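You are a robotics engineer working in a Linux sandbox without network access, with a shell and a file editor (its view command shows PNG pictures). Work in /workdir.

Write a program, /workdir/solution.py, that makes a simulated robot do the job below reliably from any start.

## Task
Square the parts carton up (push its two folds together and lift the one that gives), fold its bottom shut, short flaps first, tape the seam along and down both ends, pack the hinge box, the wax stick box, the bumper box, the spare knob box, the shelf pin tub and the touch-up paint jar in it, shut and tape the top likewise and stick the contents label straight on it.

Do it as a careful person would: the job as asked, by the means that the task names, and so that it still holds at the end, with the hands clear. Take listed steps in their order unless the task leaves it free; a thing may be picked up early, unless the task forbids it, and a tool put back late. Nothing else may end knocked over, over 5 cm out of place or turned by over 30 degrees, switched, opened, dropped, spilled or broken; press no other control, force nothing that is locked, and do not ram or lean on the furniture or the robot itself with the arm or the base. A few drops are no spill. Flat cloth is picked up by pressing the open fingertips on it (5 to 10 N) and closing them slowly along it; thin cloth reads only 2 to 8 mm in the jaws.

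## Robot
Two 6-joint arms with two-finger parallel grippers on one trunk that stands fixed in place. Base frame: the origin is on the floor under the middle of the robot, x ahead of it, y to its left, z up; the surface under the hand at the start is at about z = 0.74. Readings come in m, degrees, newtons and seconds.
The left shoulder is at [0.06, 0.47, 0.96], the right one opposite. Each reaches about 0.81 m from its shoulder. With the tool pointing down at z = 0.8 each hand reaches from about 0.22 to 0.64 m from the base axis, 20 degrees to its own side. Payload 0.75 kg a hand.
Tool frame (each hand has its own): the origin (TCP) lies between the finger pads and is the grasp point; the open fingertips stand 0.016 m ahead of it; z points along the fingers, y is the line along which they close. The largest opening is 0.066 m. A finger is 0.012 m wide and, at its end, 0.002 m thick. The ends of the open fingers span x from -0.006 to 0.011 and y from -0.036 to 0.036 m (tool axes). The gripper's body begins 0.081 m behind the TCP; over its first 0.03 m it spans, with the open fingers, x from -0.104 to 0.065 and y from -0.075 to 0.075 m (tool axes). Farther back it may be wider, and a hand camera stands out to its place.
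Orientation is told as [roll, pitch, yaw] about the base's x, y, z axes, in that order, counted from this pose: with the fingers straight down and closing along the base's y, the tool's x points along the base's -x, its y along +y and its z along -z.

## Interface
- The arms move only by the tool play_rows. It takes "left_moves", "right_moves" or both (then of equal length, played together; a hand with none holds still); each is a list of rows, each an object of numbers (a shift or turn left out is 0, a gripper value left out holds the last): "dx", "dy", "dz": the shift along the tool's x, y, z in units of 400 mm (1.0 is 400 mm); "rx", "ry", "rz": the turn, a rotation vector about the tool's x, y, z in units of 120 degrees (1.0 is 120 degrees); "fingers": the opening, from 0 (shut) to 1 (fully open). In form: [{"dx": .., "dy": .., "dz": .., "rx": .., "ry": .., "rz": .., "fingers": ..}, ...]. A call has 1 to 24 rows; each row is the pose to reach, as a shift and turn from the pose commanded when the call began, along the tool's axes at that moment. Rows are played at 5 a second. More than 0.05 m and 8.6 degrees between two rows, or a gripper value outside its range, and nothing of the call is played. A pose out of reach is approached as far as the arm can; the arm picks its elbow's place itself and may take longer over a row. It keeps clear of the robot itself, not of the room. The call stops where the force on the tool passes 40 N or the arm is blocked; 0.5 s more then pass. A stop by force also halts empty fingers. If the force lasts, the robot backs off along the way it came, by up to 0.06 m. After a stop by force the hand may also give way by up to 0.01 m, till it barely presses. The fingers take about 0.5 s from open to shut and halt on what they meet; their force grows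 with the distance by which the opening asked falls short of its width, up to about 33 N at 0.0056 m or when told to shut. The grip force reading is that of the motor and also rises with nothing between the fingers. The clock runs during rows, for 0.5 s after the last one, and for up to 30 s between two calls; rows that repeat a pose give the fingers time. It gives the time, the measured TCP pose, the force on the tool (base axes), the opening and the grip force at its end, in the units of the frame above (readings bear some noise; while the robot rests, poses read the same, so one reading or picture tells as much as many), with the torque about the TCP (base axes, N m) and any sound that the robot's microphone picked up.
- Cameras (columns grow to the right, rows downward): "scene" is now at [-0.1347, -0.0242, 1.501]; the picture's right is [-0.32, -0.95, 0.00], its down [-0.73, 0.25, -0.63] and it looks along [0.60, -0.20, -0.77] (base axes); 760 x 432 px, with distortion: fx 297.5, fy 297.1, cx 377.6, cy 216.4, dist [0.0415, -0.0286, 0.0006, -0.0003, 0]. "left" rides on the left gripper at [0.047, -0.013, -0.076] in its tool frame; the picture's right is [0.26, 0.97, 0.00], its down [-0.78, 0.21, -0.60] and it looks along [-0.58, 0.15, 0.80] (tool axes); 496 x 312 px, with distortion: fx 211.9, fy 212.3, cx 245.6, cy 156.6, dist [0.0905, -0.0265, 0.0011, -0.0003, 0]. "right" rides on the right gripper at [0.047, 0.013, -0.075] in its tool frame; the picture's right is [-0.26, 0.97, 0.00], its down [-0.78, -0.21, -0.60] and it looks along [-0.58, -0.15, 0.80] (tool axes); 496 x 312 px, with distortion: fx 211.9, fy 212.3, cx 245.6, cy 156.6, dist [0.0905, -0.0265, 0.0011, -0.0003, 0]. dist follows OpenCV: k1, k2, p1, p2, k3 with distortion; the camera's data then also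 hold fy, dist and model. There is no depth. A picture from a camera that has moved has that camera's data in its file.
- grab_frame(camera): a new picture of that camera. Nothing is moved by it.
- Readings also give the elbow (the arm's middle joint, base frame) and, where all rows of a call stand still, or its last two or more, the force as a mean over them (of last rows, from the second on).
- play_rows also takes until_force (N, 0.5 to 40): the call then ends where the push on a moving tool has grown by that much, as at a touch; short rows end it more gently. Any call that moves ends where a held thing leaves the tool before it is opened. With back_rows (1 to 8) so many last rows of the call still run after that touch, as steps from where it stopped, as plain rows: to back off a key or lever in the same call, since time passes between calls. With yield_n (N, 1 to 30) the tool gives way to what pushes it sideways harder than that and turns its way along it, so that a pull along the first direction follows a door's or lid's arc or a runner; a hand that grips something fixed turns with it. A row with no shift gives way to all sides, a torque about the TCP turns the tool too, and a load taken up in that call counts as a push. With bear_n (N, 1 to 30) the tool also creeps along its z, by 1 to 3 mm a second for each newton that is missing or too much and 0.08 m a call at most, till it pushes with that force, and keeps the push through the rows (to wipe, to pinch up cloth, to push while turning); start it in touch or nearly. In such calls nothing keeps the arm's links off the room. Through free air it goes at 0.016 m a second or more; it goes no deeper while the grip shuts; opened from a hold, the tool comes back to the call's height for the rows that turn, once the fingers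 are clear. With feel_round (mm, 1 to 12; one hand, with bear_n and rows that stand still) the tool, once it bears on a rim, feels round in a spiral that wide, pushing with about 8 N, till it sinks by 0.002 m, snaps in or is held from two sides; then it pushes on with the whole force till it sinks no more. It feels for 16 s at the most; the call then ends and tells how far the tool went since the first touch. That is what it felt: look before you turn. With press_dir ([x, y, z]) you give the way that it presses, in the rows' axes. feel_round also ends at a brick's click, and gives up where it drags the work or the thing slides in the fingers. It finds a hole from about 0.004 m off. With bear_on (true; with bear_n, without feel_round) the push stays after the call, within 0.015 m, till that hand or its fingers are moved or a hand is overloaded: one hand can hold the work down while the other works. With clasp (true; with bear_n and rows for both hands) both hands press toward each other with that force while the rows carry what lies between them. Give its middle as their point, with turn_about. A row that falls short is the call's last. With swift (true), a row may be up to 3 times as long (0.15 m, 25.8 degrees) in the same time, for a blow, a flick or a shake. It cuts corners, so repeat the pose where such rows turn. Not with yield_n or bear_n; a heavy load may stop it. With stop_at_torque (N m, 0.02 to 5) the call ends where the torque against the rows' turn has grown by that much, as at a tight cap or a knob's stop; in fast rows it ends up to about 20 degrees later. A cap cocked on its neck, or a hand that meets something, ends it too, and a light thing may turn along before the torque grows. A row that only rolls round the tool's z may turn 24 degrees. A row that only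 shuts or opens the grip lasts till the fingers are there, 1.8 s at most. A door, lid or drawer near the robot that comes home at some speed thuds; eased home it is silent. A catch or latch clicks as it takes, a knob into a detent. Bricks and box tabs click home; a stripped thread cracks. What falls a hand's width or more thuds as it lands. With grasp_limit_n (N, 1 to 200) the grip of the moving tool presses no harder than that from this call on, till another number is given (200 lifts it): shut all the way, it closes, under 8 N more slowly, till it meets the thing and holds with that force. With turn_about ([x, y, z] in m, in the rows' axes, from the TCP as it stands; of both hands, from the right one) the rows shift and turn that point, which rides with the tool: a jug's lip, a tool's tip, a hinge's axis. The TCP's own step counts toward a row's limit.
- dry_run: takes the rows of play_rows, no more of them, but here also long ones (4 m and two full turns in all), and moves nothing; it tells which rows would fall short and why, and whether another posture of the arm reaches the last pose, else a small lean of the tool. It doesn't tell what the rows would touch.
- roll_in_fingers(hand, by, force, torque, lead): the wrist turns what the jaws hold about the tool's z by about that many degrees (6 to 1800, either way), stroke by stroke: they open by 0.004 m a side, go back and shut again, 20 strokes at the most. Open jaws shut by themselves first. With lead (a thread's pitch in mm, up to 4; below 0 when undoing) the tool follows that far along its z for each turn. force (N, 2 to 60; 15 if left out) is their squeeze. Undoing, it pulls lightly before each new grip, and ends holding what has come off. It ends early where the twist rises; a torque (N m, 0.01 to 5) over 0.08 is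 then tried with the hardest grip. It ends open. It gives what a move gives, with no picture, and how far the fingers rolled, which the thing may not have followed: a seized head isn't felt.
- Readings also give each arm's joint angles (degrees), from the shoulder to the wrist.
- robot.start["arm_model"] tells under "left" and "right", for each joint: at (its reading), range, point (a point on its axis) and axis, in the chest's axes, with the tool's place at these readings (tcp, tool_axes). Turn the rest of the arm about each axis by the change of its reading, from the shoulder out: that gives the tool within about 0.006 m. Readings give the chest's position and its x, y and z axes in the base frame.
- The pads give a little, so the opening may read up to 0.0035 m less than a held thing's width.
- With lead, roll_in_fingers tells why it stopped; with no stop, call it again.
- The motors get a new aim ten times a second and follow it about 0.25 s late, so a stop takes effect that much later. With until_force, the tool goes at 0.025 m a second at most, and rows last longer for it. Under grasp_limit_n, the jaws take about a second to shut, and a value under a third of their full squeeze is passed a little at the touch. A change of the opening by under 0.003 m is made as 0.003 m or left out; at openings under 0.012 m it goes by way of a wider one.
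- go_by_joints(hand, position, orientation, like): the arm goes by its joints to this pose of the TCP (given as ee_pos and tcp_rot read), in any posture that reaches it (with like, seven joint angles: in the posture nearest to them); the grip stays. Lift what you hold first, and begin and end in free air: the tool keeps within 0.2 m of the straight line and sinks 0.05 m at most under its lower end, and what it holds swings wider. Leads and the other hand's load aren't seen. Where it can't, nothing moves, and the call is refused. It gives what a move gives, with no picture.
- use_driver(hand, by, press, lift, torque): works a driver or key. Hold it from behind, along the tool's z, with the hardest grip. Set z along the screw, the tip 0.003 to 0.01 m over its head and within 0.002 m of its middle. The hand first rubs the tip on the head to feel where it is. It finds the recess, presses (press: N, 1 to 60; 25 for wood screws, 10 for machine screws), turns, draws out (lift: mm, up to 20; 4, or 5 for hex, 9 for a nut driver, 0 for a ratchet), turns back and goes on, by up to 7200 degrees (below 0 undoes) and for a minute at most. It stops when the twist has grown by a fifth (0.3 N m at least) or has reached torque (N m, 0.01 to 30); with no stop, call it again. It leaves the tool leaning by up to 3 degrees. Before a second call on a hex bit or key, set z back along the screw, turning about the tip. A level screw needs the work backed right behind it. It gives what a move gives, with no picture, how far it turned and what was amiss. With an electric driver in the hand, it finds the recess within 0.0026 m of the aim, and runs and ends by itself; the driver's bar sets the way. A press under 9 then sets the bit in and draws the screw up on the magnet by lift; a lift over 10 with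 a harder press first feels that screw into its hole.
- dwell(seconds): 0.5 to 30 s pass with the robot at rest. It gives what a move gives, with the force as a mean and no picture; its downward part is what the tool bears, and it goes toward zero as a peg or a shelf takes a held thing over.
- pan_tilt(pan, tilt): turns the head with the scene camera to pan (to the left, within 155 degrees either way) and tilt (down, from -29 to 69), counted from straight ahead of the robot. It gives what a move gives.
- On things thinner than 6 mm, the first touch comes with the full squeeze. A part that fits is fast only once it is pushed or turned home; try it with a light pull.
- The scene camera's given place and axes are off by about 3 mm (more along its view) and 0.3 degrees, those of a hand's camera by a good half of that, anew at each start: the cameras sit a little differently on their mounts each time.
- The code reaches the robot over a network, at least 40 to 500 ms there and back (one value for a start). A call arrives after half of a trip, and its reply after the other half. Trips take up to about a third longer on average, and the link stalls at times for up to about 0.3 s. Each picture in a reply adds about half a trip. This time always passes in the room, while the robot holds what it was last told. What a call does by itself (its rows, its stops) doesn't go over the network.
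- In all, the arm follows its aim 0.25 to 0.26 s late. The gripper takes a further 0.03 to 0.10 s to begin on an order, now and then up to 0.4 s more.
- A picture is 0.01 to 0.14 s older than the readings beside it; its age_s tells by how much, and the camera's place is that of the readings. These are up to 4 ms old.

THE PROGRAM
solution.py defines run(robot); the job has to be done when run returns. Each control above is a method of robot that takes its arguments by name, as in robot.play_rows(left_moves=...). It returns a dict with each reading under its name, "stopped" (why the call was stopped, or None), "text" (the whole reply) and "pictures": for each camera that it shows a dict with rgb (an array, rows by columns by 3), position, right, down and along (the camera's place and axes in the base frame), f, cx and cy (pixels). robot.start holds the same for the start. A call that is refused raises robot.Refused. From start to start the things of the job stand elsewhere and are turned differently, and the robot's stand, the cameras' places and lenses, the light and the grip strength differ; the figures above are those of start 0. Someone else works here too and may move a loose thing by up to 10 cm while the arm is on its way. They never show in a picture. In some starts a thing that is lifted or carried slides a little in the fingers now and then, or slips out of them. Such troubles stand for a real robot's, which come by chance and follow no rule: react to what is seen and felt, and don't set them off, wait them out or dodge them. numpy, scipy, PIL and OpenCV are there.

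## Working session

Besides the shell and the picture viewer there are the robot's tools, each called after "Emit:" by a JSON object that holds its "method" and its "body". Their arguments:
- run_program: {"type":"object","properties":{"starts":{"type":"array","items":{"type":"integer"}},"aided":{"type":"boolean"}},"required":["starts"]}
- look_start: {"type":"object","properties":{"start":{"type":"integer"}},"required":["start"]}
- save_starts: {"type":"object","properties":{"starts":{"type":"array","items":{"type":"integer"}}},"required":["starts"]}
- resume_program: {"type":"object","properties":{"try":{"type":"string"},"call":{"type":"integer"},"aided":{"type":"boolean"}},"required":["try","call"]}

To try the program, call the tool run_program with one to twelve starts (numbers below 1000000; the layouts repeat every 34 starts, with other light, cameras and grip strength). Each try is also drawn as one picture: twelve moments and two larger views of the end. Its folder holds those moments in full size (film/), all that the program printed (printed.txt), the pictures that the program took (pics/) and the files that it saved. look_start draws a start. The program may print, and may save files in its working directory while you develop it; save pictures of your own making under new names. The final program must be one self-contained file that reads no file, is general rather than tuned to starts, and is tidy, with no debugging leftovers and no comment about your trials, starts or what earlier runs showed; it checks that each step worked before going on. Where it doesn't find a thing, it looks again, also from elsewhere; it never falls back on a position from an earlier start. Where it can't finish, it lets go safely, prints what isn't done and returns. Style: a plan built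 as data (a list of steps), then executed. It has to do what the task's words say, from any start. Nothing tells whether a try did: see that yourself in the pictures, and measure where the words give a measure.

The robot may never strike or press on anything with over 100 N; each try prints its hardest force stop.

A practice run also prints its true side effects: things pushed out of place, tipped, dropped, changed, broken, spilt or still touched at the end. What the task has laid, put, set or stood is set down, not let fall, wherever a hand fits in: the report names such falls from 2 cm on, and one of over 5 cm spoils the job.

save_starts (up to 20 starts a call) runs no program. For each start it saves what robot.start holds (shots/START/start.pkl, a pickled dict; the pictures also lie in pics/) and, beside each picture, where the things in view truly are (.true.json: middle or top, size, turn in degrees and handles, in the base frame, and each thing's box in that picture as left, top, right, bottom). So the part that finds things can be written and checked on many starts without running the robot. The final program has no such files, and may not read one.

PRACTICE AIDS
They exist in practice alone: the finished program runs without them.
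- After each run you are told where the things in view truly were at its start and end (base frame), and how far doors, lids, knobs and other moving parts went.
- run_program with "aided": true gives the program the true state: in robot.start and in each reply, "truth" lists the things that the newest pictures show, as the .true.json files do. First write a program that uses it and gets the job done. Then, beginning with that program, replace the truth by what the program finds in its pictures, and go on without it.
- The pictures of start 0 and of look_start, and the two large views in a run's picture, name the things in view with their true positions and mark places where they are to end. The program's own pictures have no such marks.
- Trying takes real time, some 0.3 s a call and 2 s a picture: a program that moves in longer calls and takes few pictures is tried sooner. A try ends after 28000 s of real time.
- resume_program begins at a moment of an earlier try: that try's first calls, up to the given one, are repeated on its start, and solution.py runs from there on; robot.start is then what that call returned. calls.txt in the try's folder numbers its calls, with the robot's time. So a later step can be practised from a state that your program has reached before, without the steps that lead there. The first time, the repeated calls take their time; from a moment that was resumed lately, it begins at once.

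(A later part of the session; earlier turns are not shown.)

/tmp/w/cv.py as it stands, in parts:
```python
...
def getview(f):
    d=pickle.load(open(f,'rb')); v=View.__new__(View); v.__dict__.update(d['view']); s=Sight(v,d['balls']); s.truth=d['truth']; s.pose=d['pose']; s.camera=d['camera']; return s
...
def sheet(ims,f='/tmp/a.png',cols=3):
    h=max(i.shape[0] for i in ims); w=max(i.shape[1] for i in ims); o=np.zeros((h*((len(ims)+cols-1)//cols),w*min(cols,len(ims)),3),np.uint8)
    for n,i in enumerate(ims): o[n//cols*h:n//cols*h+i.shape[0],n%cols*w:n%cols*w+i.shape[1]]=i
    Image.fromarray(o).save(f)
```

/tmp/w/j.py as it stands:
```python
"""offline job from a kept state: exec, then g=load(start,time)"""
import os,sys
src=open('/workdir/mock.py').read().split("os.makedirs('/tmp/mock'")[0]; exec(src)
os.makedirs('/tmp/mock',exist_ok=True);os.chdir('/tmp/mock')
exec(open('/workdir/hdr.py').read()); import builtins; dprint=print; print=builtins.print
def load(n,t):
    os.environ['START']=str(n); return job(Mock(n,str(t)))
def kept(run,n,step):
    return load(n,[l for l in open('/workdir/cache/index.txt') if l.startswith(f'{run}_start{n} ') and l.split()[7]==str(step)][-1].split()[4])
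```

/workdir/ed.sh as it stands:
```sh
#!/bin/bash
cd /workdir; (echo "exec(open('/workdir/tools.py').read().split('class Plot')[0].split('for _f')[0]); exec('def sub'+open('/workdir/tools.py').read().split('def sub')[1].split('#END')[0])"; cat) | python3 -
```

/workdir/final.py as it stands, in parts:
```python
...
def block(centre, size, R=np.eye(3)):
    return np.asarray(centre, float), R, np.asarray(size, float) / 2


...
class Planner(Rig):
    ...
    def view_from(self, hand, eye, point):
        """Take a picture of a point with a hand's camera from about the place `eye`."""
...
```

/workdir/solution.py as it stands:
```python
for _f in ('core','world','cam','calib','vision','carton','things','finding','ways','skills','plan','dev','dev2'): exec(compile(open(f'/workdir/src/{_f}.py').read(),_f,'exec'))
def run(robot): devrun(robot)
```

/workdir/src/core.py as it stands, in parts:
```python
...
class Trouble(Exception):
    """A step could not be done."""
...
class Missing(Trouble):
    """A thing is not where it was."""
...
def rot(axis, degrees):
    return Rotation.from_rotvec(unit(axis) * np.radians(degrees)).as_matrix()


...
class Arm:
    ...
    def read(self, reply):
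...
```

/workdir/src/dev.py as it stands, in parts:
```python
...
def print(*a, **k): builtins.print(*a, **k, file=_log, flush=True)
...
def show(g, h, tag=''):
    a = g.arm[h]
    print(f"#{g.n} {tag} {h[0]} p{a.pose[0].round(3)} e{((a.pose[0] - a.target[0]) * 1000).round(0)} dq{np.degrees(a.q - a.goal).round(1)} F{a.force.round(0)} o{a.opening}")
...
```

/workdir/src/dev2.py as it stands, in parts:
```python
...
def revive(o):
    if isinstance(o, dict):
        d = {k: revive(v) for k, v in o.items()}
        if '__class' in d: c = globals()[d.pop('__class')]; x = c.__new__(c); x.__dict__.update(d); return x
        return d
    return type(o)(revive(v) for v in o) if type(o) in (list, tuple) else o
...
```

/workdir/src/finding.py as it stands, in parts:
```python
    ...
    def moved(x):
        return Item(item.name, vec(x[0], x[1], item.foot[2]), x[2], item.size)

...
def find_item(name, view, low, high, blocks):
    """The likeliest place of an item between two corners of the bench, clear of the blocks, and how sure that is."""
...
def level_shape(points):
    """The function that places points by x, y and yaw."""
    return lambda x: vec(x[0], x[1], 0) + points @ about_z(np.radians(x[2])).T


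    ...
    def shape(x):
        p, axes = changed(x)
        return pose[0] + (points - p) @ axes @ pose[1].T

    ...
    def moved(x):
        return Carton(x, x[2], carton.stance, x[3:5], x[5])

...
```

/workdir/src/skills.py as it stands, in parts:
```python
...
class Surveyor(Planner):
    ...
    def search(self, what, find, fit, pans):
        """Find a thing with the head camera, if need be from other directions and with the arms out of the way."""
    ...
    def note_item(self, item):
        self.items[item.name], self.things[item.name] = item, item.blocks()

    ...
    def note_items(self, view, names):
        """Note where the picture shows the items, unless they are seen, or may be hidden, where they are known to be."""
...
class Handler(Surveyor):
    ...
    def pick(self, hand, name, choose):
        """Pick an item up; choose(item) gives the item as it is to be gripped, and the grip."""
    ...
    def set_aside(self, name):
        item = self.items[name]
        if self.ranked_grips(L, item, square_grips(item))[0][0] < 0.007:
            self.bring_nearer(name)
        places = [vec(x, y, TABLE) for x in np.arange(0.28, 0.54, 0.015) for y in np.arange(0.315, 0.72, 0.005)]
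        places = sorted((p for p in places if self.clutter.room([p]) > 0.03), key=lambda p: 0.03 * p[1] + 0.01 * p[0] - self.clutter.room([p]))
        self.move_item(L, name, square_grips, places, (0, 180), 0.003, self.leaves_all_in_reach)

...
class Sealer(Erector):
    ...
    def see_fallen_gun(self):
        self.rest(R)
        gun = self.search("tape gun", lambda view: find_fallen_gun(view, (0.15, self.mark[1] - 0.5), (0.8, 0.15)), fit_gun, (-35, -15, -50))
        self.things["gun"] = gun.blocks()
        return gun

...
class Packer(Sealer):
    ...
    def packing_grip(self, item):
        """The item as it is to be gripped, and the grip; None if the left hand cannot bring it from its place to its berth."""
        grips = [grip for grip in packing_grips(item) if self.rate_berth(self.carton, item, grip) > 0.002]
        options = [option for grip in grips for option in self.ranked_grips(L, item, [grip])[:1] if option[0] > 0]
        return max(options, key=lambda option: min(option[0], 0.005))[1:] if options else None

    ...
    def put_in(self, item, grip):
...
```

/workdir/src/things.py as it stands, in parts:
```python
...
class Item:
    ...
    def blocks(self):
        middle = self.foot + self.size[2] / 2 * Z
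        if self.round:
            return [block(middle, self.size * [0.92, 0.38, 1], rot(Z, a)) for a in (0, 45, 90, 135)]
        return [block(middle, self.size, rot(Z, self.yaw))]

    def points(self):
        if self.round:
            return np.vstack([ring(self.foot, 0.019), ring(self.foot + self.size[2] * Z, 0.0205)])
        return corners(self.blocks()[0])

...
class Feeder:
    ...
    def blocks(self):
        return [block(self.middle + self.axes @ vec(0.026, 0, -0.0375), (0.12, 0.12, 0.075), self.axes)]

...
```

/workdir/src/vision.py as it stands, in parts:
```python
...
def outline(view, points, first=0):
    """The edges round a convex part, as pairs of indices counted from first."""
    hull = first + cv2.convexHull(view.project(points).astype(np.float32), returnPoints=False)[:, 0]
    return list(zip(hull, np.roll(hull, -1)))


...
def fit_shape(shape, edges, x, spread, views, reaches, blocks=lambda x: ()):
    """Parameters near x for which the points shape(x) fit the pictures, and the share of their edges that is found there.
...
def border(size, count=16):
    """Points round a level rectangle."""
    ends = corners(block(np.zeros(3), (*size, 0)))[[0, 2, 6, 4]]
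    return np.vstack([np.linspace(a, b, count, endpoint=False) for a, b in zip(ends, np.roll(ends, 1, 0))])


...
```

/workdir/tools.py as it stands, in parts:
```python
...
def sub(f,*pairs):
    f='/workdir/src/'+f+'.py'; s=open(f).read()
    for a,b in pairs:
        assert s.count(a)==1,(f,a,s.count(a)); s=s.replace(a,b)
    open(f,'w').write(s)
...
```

```bash
cd /workdir && ./ed.sh <<'E'
sub('finding',('''    x, share = fit_shape(lambda x: moved(x).points(), lambda view, points: [(item.tint, outline(view, points))],
                         [*item.foot[:2], item.yaw], vec(0.02, 0.02, 0.01 if item.round else 30), views, reaches, lambda x: blocks)
''','''    def shape(x):
        label = border(item.size[:2] * [0.8, 0.55], 1) + (item.foot[2] + item.size[2]) * Z
        return np.vstack([level_shape(label)(x), moved(x).points()])

    def edges(view, points):
        """The label of an oblong box counts too: in a bright light it stands out better than the box."""
        return [(item.tint, outline(view, points[4:], 4))] + [("grey", outline(view, points[:4]))] * (item.name in (HINGES, WAX, BUMPERS))

    x, share = fit_shape(shape, edges, [*item.foot[:2], item.yaw], vec(0.02, 0.02, 0.01 if item.round else 30), views, reaches,
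                         lambda x: blocks)
'''))
sub('skills',('''        self.awkward = dict.fromkeys(ITEMS, 0)
''','''        self.awkward, self.lost = dict.fromkeys(ITEMS, 0), set(ITEMS)
'''),
('''        missing = [name for name in ITEMS if name not in self.items]
        if missing:
            raise Trouble(f"cannot find the {missing[0]}")
''','''        self.look_for_lost()
'''),
('''    def note_items(self, view, names):
''','''    def note_items(self, view, names, least=0.15):
'''),
('''            known = self.items.get(name)
''','''            known = None if name in self.lost else self.items[name]
'''),
('''            if sure > (0.3 if item.round else 0.13):
                self.note_item(item)
''','''            if sure > (0.3 if item.round else least):
                self.note_item(item)
                self.lost.discard(name)

    def look_for_lost(self):
        """The left hand's camera looks from above for the items that the head camera does not show."""
        for y in (self.mark[1] + 0.36, 0.45, self.mark[1] + 0.15):
            if self.lost:
                view = self.view_from(L, vec(0.34, y, 1.1), vec(0.42, y, TABLE))
                self.note_items(view, [name for name in ITEMS if name in self.lost], 0.3)
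        if self.lost:
            raise Trouble(f"cannot find the {min(self.lost)}")
'''),
('''        elif sure < 0.2:
            raise Missing(f"the {known.name} is not where it was")
        self.note_item(seen)
''','''        elif sure < 0.2:
            self.lost.add(known.name)
            raise Missing(f"the {known.name} is not where it was")
        self.note_item(seen)
        self.lost.discard(known.name)
'''),
('''        try:
            if self.packing_grip(self.items[name]) is None:
                self.set_aside(name)
            self.put_in(*self.pick(L, name, choose))
        except Missing as trouble:
            print("Looking into the carton, as", trouble)
        K = self.carton
''','''        K = self.carton
        try:
            if np.all(np.abs((self.items[name].foot - K.centre) @ rot(Z, K.yaw))[:2] < (0.11, 0.075)):
                raise Missing(f"the {name} seems to have fallen into it")
            if self.packing_grip(self.items[name]) is None:
                self.set_aside(name)
            self.put_in(*self.pick(L, name, choose))
        except Missing as trouble:
            print("Looking into the carton, as", trouble)
        K = self.carton
'''),
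('''        self.things.pop(name, None)
        self.packed.append(name)
''','''        self.things.pop(name, None)
        self.lost.discard(name)
        self.packed.append(name)
'''))
sub('plan',('''        if self.gun_home and self.held[R] is None:
            self.see_fallen_gun()
''','''        if self.gun_home and self.held[R] is None:
            self.see_fallen_gun()
        if self.items and self.held[L] is None:
            self.look_for_lost()
'''))
sub('dev2',('''    if hasattr(g, 'clutter') and''','''    if t > 0 and 'lost' not in st['job']: g.lost = set(ITEMS) - set(g.items)
    if hasattr(g, 'clutter') and'''))
E
cat > /tmp/w/t80.py <<'E'
exec(open('/tmp/w/cv.py').read())
exec(open('/workdir/src/finding.py').read())
import glob,re,sys,os
from multiprocessing import Pool
def one(d):
    log=open(d+'/log.txt').read(); out=[]
    m=re.search(r'\} \[ *(\S+) +(\S+?) *\]',log); mark=vec(float(m.group(1)),float(m.group(2)),TABLE)
    k=re.search(r'KEEP 19 .* n (\d+)',log)
    if not k: return []
    fs=[f for f in sorted(glob.glob(d+'/views/*s.pkl')) if int(f[-9:-5])>int(k.group(1))][:1]
    st=revive(pickle.load(open(f"/workdir/cache/k{d.split('start')[-1]}_{float(re.search(r'KEEP 19 .* time (\S+)',log).group(1)):.1f}.pkl",'rb')))['job']
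    bl=[b for n,g in st['things'].items() if n not in ('robot','bench','label','carton') for b in g]+[block(mark + vec(0.15, 0.935, 0.035), (0.125, 0.67, 0.07))]
    v=getview(fs[0]); K=st['carton']
    r=[]
    for name in ITEMS:
        it,sure=find_item(name,v,mark+vec(-.18,-.05,0),(.72,.8),bl)
        ins=np.all(np.abs((it.foot - K.centre) @ rot(Z, K.yaw))[:2] < (0.11, 0.075))
        r.append(f"{sure:.2f}{'i' if ins else ' '}({it.foot[0]:.2f},{it.foot[1]:5.2f})")
    print(d[-12:],*r,flush=True)
with Pool(2) as p: p.map(one,sorted(glob.glob('/workdir/runs/092_start*')+glob.glob('/workdir/runs/091_start*')))
E
python3 /tmp/w/t80.py
```

```text
/091_start70 0.07 (0.26,-0.20) 0.05 (0.43, 0.07) 0.05 (0.44, 0.51) 0.03 (0.43, 0.24) 0.15i(0.40,-0.05) 0.05i(0.39,-0.05)
091_start107 0.10 (0.64,-0.36) 0.09 (0.36, 0.79) 0.08 (0.49, 0.56) 0.03i(0.39,-0.01) 0.26i(0.39,-0.02) 0.00 (0.00, 0.00)
091_start108 0.00 (0.00, 0.00) 0.00 (0.00, 0.00) 0.00 (0.00, 0.00) 0.00 (0.00, 0.00) 0.14i(0.40,-0.04) 0.06i(0.41,-0.04)
/091_start72 0.06 (0.66,-0.25) 0.12 (0.44, 0.08) 0.05 (0.49, 0.51) 0.00 (0.00, 0.00) 0.12 (0.65,-0.28) 0.14 (0.45,-0.24)
/091_start68 0.03 (0.67,-0.29) 0.08 (0.43, 0.09) 0.07 (0.49, 0.56) 0.00 (0.00, 0.00) 0.09i(0.41,-0.04) 0.21i(0.42,-0.04)
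/091_start76 0.04 (0.60,-0.15) 0.06 (0.34, 0.77) 0.00 (0.00, 0.00) 0.03 (0.48, 0.19) 0.20 (0.71,-0.35) 0.14i(0.43,-0.02)
/091_start77 0.00 (0.00, 0.00) 0.00 (0.00, 0.00) 0.00 (0.00, 0.00) 0.00 (0.00, 0.00) 0.06 (0.61,-0.26) 0.32i(0.42,-0.02)
/091_start83 0.08 (0.65,-0.27) 0.00 (0.00, 0.00) 0.00 (0.00, 0.00) 0.02 (0.50, 0.29) 0.17 (0.65,-0.14) 0.14 (0.65,-0.14)
/091_start78 0.08 (0.67,-0.14) 0.05 (0.33, 0.77) 0.02 (0.52, 0.54) 0.00 (0.00, 0.00) 0.13i(0.41,-0.02) 0.00 (0.00, 0.00)
/091_start84 0.03 (0.71,-0.06) 0.00 (0.00, 0.00) 0.00 (0.00, 0.00) 0.00 (0.00, 0.00) 0.10i(0.42,-0.02) 0.06i(0.43,-0.02)
/091_start81 0.06 (0.65,-0.37) 0.05 (0.33, 0.77) 0.00 (0.00, 0.00) 0.00 (0.00, 0.00) 0.09i(0.42,-0.02) 0.09 (0.65,-0.23)
/091_start85 0.00 (0.00, 0.00) 0.00 (0.00, 0.00) 0.00 (0.00, 0.00) 0.00 (0.00, 0.00) 0.12i(0.42,-0.02) 0.03 (0.55, 0.28)
092_start102 0.05 (0.66,-0.20) 0.00 (0.00, 0.00) 0.05 (0.49, 0.56) 0.00 (0.00, 0.00) 0.07 (0.65,-0.27) 0.13 (0.65,-0.26)
092_start105 0.00 (0.00, 0.00) 0.05 (0.42, 0.75) 0.00 (0.48, 0.72) 0.00 (0.00, 0.00) 0.11i(0.42,-0.02) 0.22 (0.67,-0.33)
092_start106 0.06 (0.60,-0.42) 0.00 (0.00, 0.00) 0.05 (0.49, 0.51) 0.00 (0.00, 0.00) 0.16 (0.65,-0.28) 0.24i(0.42,-0.05)
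092_start103 0.00 (0.00, 0.00) 0.00 (0.00, 0.00) 0.02 (0.50, 0.54) 0.00 (0.00, 0.00) 0.11i(0.42,-0.02) 0.19i(0.42,-0.01)
092_start110 0.06 (0.60,-0.15) 0.05 (0.34, 0.77) 0.00 (0.00, 0.00) 0.03 (0.48, 0.19) 0.16i(0.42,-0.02) 0.23i(0.43,-0.02)
092_start104 0.08 (0.26,-0.21) 0.00 (0.00, 0.00) 0.05 (0.44, 0.51) 0.04 (0.43, 0.23) 0.12 (0.70,-0.29) 0.35i(0.41,-0.06)
092_start111 0.00 (0.00, 0.00) 0.00 (0.00, 0.00) 0.00 (0.00, 0.00) 0.02 (0.48, 0.29) 0.06 (0.60,-0.19) 0.10i(0.41,-0.02)
092_start113 0.00 (0.00, 0.00) 0.00 (0.00, 0.00) 0.00 (0.00, 0.00) 0.00 (0.00, 0.00) 0.00 (0.00, 0.00) 0.08i(0.41,-0.02)
092_start112 0.07 (0.65,-0.38) 0.04 (0.33, 0.76) 0.00 (0.00, 0.00) 0.00 (0.00, 0.00) 0.12i(0.42,-0.02) 0.30i(0.42,-0.02)
092_start114 0.08 (0.64,-0.38) 0.07 (0.46, 0.12) 0.00 (0.00, 0.00) 0.00 (0.00, 0.00) 0.13 (0.65,-0.26) 0.14 (0.65,-0.22)
092_start115 0.00 (0.00, 0.00) 0.05 (0.34, 0.77) 0.01 (0.49, 0.53) 0.00 (0.00, 0.00) 0.16i(0.41,-0.02) 0.16i(0.42,-0.02)
```

```bash
cd /workdir && sed -n 1,109p src/carton.py
```

```text
# ---------------------------------------------------------------- the carton

LENGTH, WIDTH, HEIGHT, BOARD = 0.24, 0.17, 0.101, 0.004
LONG_FLAP, SHORT_FLAP = 0.085, 0.082


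def tip(p, R):
    """The tool pose that puts the fingertips at p."""
    return p - 0.016 * R[:, 2], R


# The dark lines on the flat carton: the slots between its flaps, its creases and the edges that face the robot.
FLAT_LINES = np.array([(x, y, TABLE + z) for x, y, z in (
    (-0.035, 0.052, 0.011), (-0.035, 0.128, 0.011), (-0.035, -0.052, 0.011), (-0.035, -0.128, 0.011),
    (-0.2, 0.047, 0.008), (-0.04, 0.047, 0.012), (-0.2, -0.047, 0.008), (-0.04, -0.047, 0.012),
    (-0.03, 0.051, 0.013), (0.2, 0.051, 0.013), (-0.03, -0.051, 0.013), (0.2, -0.051, 0.013),
    (-0.2, -0.134, 0.005), (0.2, -0.136, 0.007), (-0.206, -0.13, 0.004), (-0.206, 0.13, 0.004))])


class Flat:
    """The carton lying flat: its middle, the direction from its left fold to its right one, and how far those have opened."""

    def __init__(self, middle, yaw, angle=2.0):
        self.middle, self.yaw, self.along, self.angle = vec(*middle[:2], TABLE), yaw, heading(yaw), angle

    def at(self, along, across=0.0, up=0.0):
        return self.middle + rot(Z, self.yaw) @ vec(along, across, up)

    def surface(self):
        return np.array([self.at(x, y, 0.007) for x, y, _ in border((LENGTH + WIDTH, 0.272))])

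    def blocks(self):
        return [block(self.at(0, 0, 0.007), (LENGTH + WIDTH, 0.272, 0.014), rot(Z, self.yaw))]


LYING, ON_FLAPS, UPRIGHT = "lying on its side", "standing on its open flaps", "standing on its bottom"


class Carton:
    """The opened carton: the place of its middle, its long direction, how it stands, and its upper flaps' angles.

    Lying, its upper end is the one toward the robot. Shear is by how much its corners are off the square."""

    def __init__(self, place, yaw, stance, flaps=(0, 0), shear=0.0):
        self.yaw, self.stance, self.flaps, self.shear = yaw, stance, tuple(flaps), shear
        level = {LYING: 0.002 + (WIDTH + 0.002) / 2 * np.cos(np.radians(shear)), ON_FLAPS: 0.137, UPRIGHT: 0.052}[stance]
        self.centre, self.along = vec(*place[:2], TABLE + level), heading(yaw)
        self.up = heading(yaw - 90) if stance == LYING else Z
        self.across = np.cross(self.up, self.along)
        self.slant = rot(self.up, -shear) @ self.across

    def at(self, along, across, up=0.0):
        """A point given from the middle of the upper rim."""
        return self.centre + along * self.along + across * self.slant + (HEIGHT / 2 + up) * self.up

    def with_flaps(self, short, long):
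        return Carton(self.centre, self.yaw, self.stance, (short, long), self.shear)

    def hinge(self, kind, side):
        """Middle of an upper flap's crease, and the way in which that flap folds."""
        if kind == "short":
            return self.at(side * (LENGTH / 2 + 0.001), 0, -BOARD), side * np.cross(self.up, self.slant)
        return self.at(0, side * (WIDTH / 2 + 0.001)), -side * self.across

    def sides(self):
        """For each wall: its crease, its axes, its width and depth, and its flap's axes and length."""
        for kind, span, reach, angle in zip(("short", "long"), (WIDTH, LENGTH), (SHORT_FLAP, LONG_FLAP), self.flaps):
            for side in (1, -1):
                hinge, inward = self.hinge(kind, side)
                axes = np.column_stack([inward, np.cross(self.up, inward), self.up])
                depth = (hinge - self.centre) @ self.up + (0.052 if self.stance == UPRIGHT else HEIGHT / 2 + reach)
                yield hinge, axes, span, depth, rot(axes[:, 1], angle) @ axes, reach

    def blocks(self):
        return [b for hinge, axes, span, depth, flap, reach in self.sides()
                for b in (block(hinge - depth / 2 * self.up, (BOARD, span, depth), axes),
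                          block(hinge + reach / 2 * flap[:, 2], (BOARD, span - 0.005, reach), flap))]

    def points(self):
        """For each wall, both ends of its foot, of its crease and of its flap's free edge."""
        out = []
        for hinge, axes, span, depth, flap, reach in self.sides():
            outside, half = hinge - 0.003 * axes[:, 0], (span / 2 + 0.003) * axes[:, 1]
            edge = hinge + reach * flap[:, 2] - 0.001 * flap[:, 0]
            out += [middle + end * half for middle in (outside - depth * self.up, outside, edge) for end in (1, -1)]
        return np.array(out)

    def edges(self):
        """Those that can be seen as edges, as pairs of indices into points()."""
        pairs = []
        for wall in range(4):
            angle, covered = self.flaps[wall // 2], wall < 2 and self.flaps[1] > 70
            own = [(0, 1), (0, 2)] + ([(2, 3)] if angle > 25 else []) + ([] if covered or wall > 1 and angle > 80 else [(2, 4), (3, 5), (4, 5)])
            pairs += [(6 * wall + a, 6 * wall + b) for a, b in own]
        return pairs

    def surface(self):
        """Points spread over all its edges."""
        points = self.points()
        return np.vstack([np.linspace(points[6 * wall + a], points[6 * wall + b], 9)
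                          for wall in range(4) for a, b in ((0, 1), (0, 2), (2, 3), (2, 4), (4, 5))])


def on_flap(hinge, inward, angle, radius, off=0.0):
    """The point at radius from a flap's crease, off its outer face, when it is folded by angle."""
    c, s = np.cos(np.radians(angle)), np.sin(np.radians(angle))
    return hinge + radius * (c * Z + s * inward) + off * (s * Z - c * inward)
```

```bash
cd /workdir && grep -l TILT runs/*/log.txt | tail; grep -h TILT runs/08*/log.txt runs/09*/log.txt | head; ./ed.sh <<'E'
sub('skills',('''        K = self.carton
        try:
            if np.all(np.abs((self.items[name].foot - K.centre) @ rot(Z, K.yaw))[:2] < (0.11, 0.075)):
                raise Missing(f"the {name} seems to have fallen into it")
''','''        try:
'''),
('''        """The blocks of the things that an item can neither be in nor on."""
        return self.blocks((name, "robot", "bench", "label", "carton"))
''','''        """The blocks of the things that an item on the bench can neither be in nor on."""
        K = self.carton
        inside = [block(K.centre, (LENGTH, WIDTH, HEIGHT), rot(Z, K.yaw))] if K and K.stance == UPRIGHT else []
        return self.blocks((name, "robot", "bench", "label", "carton")) + inside
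'''))
E
python3 lint.py; T=30 python3 mock.py 13 559.1 2>&1 | tail -2; for s in 103 105 106 110 114; do echo "--- $s"; grep -n "stopped in\|Trouble" -B3 -A2 runs/092_start$s/log.txt | cut -c1-175; done
```

```text
runs/084_start18/log.txt
runs/084_start2/log.txt
runs/084_start6/log.txt
runs/085_start10/log.txt
runs/085_start13/log.txt
runs/085_start16/log.txt
#594 see touch-up paint jar [-4.  1.] 0 TILT 6 [0.5  0.38]
#623 see shelf pin tub [-1.  3.] 0 TILT 8 [0.85 0.  ]
#638 see shelf pin tub [-2.  2.] 0 TILT 9 [0.6  0.54]
#624 see shelf pin tub [-2. -0.] 0 TILT 10 [0.75 0.09]
#616 see shelf pin tub [-3.  5.] 0 TILT 9 [0.8  0.78]
#582 see shelf pin tub [-4.  0.] 0 TILT 10 [0.65 0.83]
#581 see shelf pin tub [-5.  2.] 0 TILT 8 [0.7  0.77]
no attribute sum return errors(x), {camera: sum(g.sum() > 12 for g, shot in zip(good, shots) if s
lint done
  label at [ 0.0553 -0.1605  0.    ] 0
mock ok
--- 103
109-#326 see flat carton at [ 0.392 -0.306] -88.0 err [ 1. -2.] [0.41 0.96]
110-#327 see flat carton at [ 0.392 -0.306] -88.1 err [ 1. -2.] [0.41 0.96]
111-#332 see flat carton at [ 0.391 -0.305] -88.0 err [ 0. -1.] [0.42 0.97]
112:   >> 338 ['stopped in row 4 (left hand): the force on the tool passed its limit at 40 N (the readings are from after the stop); the commanded pose is now the mea']
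113-#338  l p[ 0.393 -0.083  0.752] e[-0. -0.  0.] dq[0. 0. 0. 0. 0. 0.] F[ 4. -4.  1.] o0.0
114-#339  l p[ 0.393 -0.083  0.752] e[-0.  1. -0.] dq[ 0.  -0.1  0.2 -0.4 -0.2  0.4] F[ 1. -2.  1.] o0.0
--- 105
371-#736  r p[ 0.546 -0.579  0.879] e[-1. -1. -6.] dq[-0.1  0.6  0.2  0.   0.2 -0.2] F[ 2. -1. -8.] o0.0218
372-   true   [0.0553 0.     0.0049] [ 0.  -0.8 -0. ]
373-#742 see carton at [ 0.368 -0.095] -57.1 sh 1 fl [90. 50.] err [ 2. -1. -0.] 0.6 sh 0.9 true 87 [0.94]
374:Trouble: the carton is not where it was put
375-  tilt 10
376-  gun grip [0.0619 0.     0.0272] [ 0.  45.1  0. ] 0.19
--- 106
18-#83 pick l p[0.374 0.027 0.768] e[ 1. -1.  3.] dq[-0.1 -0.2 -0.2  0.2  0.1 -0.1] F[ 2. -2.  0.] o0.066
19-  there hinge box 0.96
20-  width 0.0434
21:   >> 91 ['stopped in row 5 (left hand): the force on the tool passed its limit at 45 N (the readings are from after the stop); the commanded pose is now the mea']
22-#97 see wax stick box [3. 0.] -0 [0.53 0.55]
23-#97 see bumper box [5. 0.] 1 [0.57 0.57]
--
61-#166 pick r p[ 0.494 -0.095  0.762] e[-1. -1. -5.] dq[-0.   0.2  0.6  0.1 -0.5  0.1] F[-6. -4. -1.] o0.061
62-  there touch-up paint jar 0.04
63-  width 0.0
64:Trouble: the fingers missed the touch-up paint jar
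65-#172 see hinge box [4. 1.] 3 [0.87 0.93]
66-#172 see wax stick box [2. 0.] -2 [0.36 0.69]
--
83-  width 0.041
84-   >> REFUSED 217 go_by_joints it found no way there; nothing moved [ 51.  47.   0.  62. 111. -12.  95.] [ 42.  49.  59.  86.  12. 101.]
85-   !! call 218 gap 130 margin -4
86:   >> 224 ['stopped in row 5 (right hand): the force on the tool passed its limit at 40 N (the readings are from after the stop); the commanded pose is now the me']
87-  grip left 0.014 0 [0. 0. 0.] [0.46  0.455 0.74 ] 0
88-#236 see spare knob box [1. 0.] -0 [0.67 0.77]
--- 110
38-== 4 set the items aside t=230 real 170
39-  grip left 0.0128 -74 [  0. -28.   0.] [0.34  0.685 0.74 ] 0
40-#114 see spare knob box [ 1. -1.] 1 [0.49 0.  ]
41:Trouble: the left hand finds no grip on the spare knob box
42-#116 see hinge box [ 4. -0.] 5 [0.77 0.93]
43-#116 see wax stick box [3. 1.] 0 [0.74 0.74]
--- 114
86-#231 see flat carton at [ 0.395 -0.305] -89.9 err [ 1. -2.] [0.45 0.95]
87-#232 see flat carton at [ 0.395 -0.305] -90.0 err [ 1. -2.] [0.46 0.96]
88-#237 see flat carton at [ 0.394 -0.305] -89.9 err [ 0. -2.] [0.45 0.95]
89:   >> 242 ['stopped in row 5 (left hand): the force on the tool passed its limit at 40 N (the readings are from after the stop); the commanded pose is now the mea']
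90-#242  l p[ 0.405 -0.089  0.754] e[0. 0. 0.] dq[0. 0. 0. 0. 0. 0.] F[ 4. -6. -2.] o0.0
91-#243  l p[ 0.41  -0.084  0.753] e[ 5.  5. -1.] dq[ 0.7 -0.   0.2  0.3  0.2 -0. ] F[2. 1. 2.] o0.0
--
246-#476 see bumper box [ 3. -1.] -0 [0.94 0.98]
247-#479 pick l p[0.324 0.313 0.76 ] e[-2. -1.  0.] dq[-0.4 -0.1  0.3  0.6 -0.2 -1. ] F[-14.   1.  19.] o0.0608
248-  there bumper box 0.85
249:   >> 481 ['stopped in row 1 (left hand): the force on the tool passed its limit at 40 N (the readings are from after the stop); the commanded pose is now the mea']
250-  width 0.0384
251-#485 see carton at [ 0.36  -0.004] -77.7 sh 2 fl [ 2. -1.] err [-0. -6. -0.] 0.4 sh 2.5 true 0 1 [0.93]
```

```bash
cd /workdir && sed -n 360,400p runs/092_start105/log.txt | cut -c1-150; sed -n 14,22p runs/092_start106/log.txt | cut -c1-150; sed -n 83,97p runs/092_start106/calls.txt | tr '\n' ';'; grep -n "see bumper\|grip left" runs/092_start114/log.txt | head -20; cat > /tmp/w/t81.py <<'E'
exec(open('/tmp/w/cv.py').read())
import glob
ims=[]
for f in ('092_start114/views/0476l','092_start114/views/0480l','092_start106/views/0097s'):
    v=getview(f'/workdir/runs/{f}.pkl'); ims.append(cv2.resize(v.rgb,None,fx=1.5,fy=1.5,interpolation=cv2.INTER_CUBIC))
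    print({k:(t['centre'],t.get('yaw'),t.get('tilt')) for k,t in v.truth.items() if k in (BUMPERS,HINGES)})
sheet(ims,cols=2)
E
python3 /tmp/w/t81.py
```

```text
  tilt 10
#726 see tape gun [3. 1.] -1 [0.81 0.98]
  tilt 10
#728 see tape gun [-0. -0.] -1 [0.78]
  tilt 10
#731 gun r p[ 0.56  -0.666  0.774] e[-0.  1.  2.] dq[ 0.  -0.2  0.1  0.1 -0.1  0. ] F[-7.  3.  0.] o0.0462
  gun 0.0235 22.8
#733  r p[ 0.556 -0.66   0.78 ] e[-3.  0. -5.] dq[-0.1  0.3  0.5 -0.   0.3  0.4] F[12. -3. -3.] o0.0218
   true   [0.0551 0.     0.0054] [ 0.   0.4 -0. ]
#735  r p[ 0.546 -0.579  0.825] e[-1. -1.  0.] dq[-0.1 -0.4  0.4  0.3  0.3 -0.6] F[ 2.  1. -2.] o0.0218
   true   [0.055  0.     0.0052] [-0.  -0.8 -0. ]
#736  r p[ 0.546 -0.579  0.879] e[-1. -1. -6.] dq[-0.1  0.6  0.2  0.   0.2 -0.2] F[ 2. -1. -8.] o0.0218
   true   [0.0553 0.     0.0049] [ 0.  -0.8 -0. ]
#742 see carton at [ 0.368 -0.095] -57.1 sh 1 fl [90. 50.] err [ 2. -1. -0.] 0.6 sh 0.9 true 87 [0.94]
Trouble: the carton is not where it was put
  tilt 10
  gun grip [0.0619 0.     0.0272] [ 0.  45.1  0. ] 0.19
   true   [-0.0556  0.     -0.0274] [ 0. 26.  0.]
  tilt 10
#752  r p[ 0.559 -0.66   0.785] e[-1.  1. -0.] dq[ 0.1 -0.1  0.2 -0.1  0.   0.2] F[-11.   3.  -3.] o0.0153
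  fallen 0.97 [(0, 8, 0.97), (0, 8, 0.97), (0, 8, 0.97), (-90, 26, 0.67), (-90, 24, 0.59), (90, 18, 0.57)]
#762 see tape gun  [0.97 0.97]
#765 see carton at [ 0.368 -0.096] -57.2 sh 0 fl [89. 49.] [0.93]
#766 see carton at [ 0.368 -0.095] -57.1 sh 1 fl [90. 49.] [0.92]
#767 see carton at [ 0.368 -0.095] -57.2 sh 1 fl [92. 49.] [0.93]
  fallen 0.98 [(0, 8, 1.0), (0, 8, 1.0), (0, 8, 0.97), (-90, 26, 0.65), (90, 17, 0.61), (90, 16, 0.59)]
#770 see tape gun  [0.98 1.  ]
  best 0.0222 4
  righting [ 0.5049 -0.675   0.769 ] 8.345830159815591 0 [  45.    3. -166.]
  gun 0.0218
#777  r p[ 0.562 -0.669  0.778] e[ 2. -2.  6.] dq[-0.1 -0.6 -0.2 -0.4  0.2  0.6] F[-3.  1. -1.] o0.0218
  fallen 0.96 [(0, 8, 1.0), (0, 8, 1.0), (0, 8, 0.95), (-90, 27, 0.7), (90, 16, 0.65), (90, 17, 0.59)]
#782 see tape gun  [0.96 1.  ]
#783 see tape gun  [0.78 1.  ]
  tilt 10
#789 see tape gun [2. 1.] -1 [0.8 1. ]
  tilt 10
#791 see tape gun [-1. -0.] -1 [0.82]
  tilt 10
#793 gun r p[ 0.56  -0.67   0.772] e[ 1. -1. -0.] dq[-0.1  0.1 -0.2  0.   0.3  0.3] F[-7.  3.  0.] o0.0461
  gun 0.0233 23.5
KEEP 1 find the things time 125.0 n 73
== 2 set the items aside t=125 real 101
  grip left 0.0132 -76 [0. 0. 0.] [0.34 0.45 0.74] 0
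#77 see hinge box [ 0. -0.] 0 [0.76 0.98]
#83 pick l p[0.374 0.027 0.768] e[ 1. -1.  3.] dq[-0.1 -0.2 -0.2  0.2  0.1 -0.1] F[ 2. -2.  0.] o0.066
  there hinge box 0.96
  width 0.0434
   >> 91 ['stopped in row 5 (left hand): the force on the tool passed its limit at 45 N (the readings are from after the stop); the commanded pose is 
#97 see wax stick box [3. 0.] -0 [0.53 0.55]
83 142.4 s play_rows;84 142.6 s grab_frame;85 144.2 s play_rows;86 145.9 s play_rows;87 150.1 s play_rows;88 151.6 s play_rows;89 152.8 s play_rows;90 154.0 s play_rows;91 155.5 s play_rows;92 156.8 s play_rows;93 158.4 s play_rows;94 160.2 s play_rows;95 161.7 s pan_tilt;96 162.8 s dwell;97 162.9 s grab_frame;8:#67 see bumper box [ 6. -2.] -2 [ 0.5 -1. ]
16:  grip left 0.0136 -36 [0. 0. 0.] [0.34 0.5  0.74] 0
22:#93 see bumper box [ 5. -2.] -1 [0.51 0.52]
28:  grip left 0.0131 87 [0. 0. 0.] [0.34  0.315 0.74 ] 0
29:#98 see bumper box [-0. -1.] -1 [0.81 0.83]
39:  grip left 0.0137 30 [0. 0. 0.] [0.4   0.405 0.74 ] 0
49:  grip left 0.0131 -76 [  0. -15.   0.] [0.34  0.685 0.74 ] 0
58:  grip left 0.0135 0 [  0. -28.   0.] [0.4   0.595 0.74 ] 0
71:  grip left 0.014 0 [0. 0. 0.] [0.445 0.315 0.74 ] 0
246:#476 see bumper box [ 3. -1.] -0 [0.94 0.98]
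{'hinge box': ([0.34, 0.501, 0.76], 0.0, 0), 'bumper box': ([0.339, 0.315, 0.75], -180.0, 0)}
{'hinge box': ([0.34, 0.501, 0.76], 0.0, 0), 'bumper box': ([0.339, 0.315, 0.75], -180.0, 0)}
{'hinge box': ([0.337, 0.448, 0.76], 0.0, 0), 'bumper box': ([0.428, -0.076, 0.75], 118.0, 0)}
```

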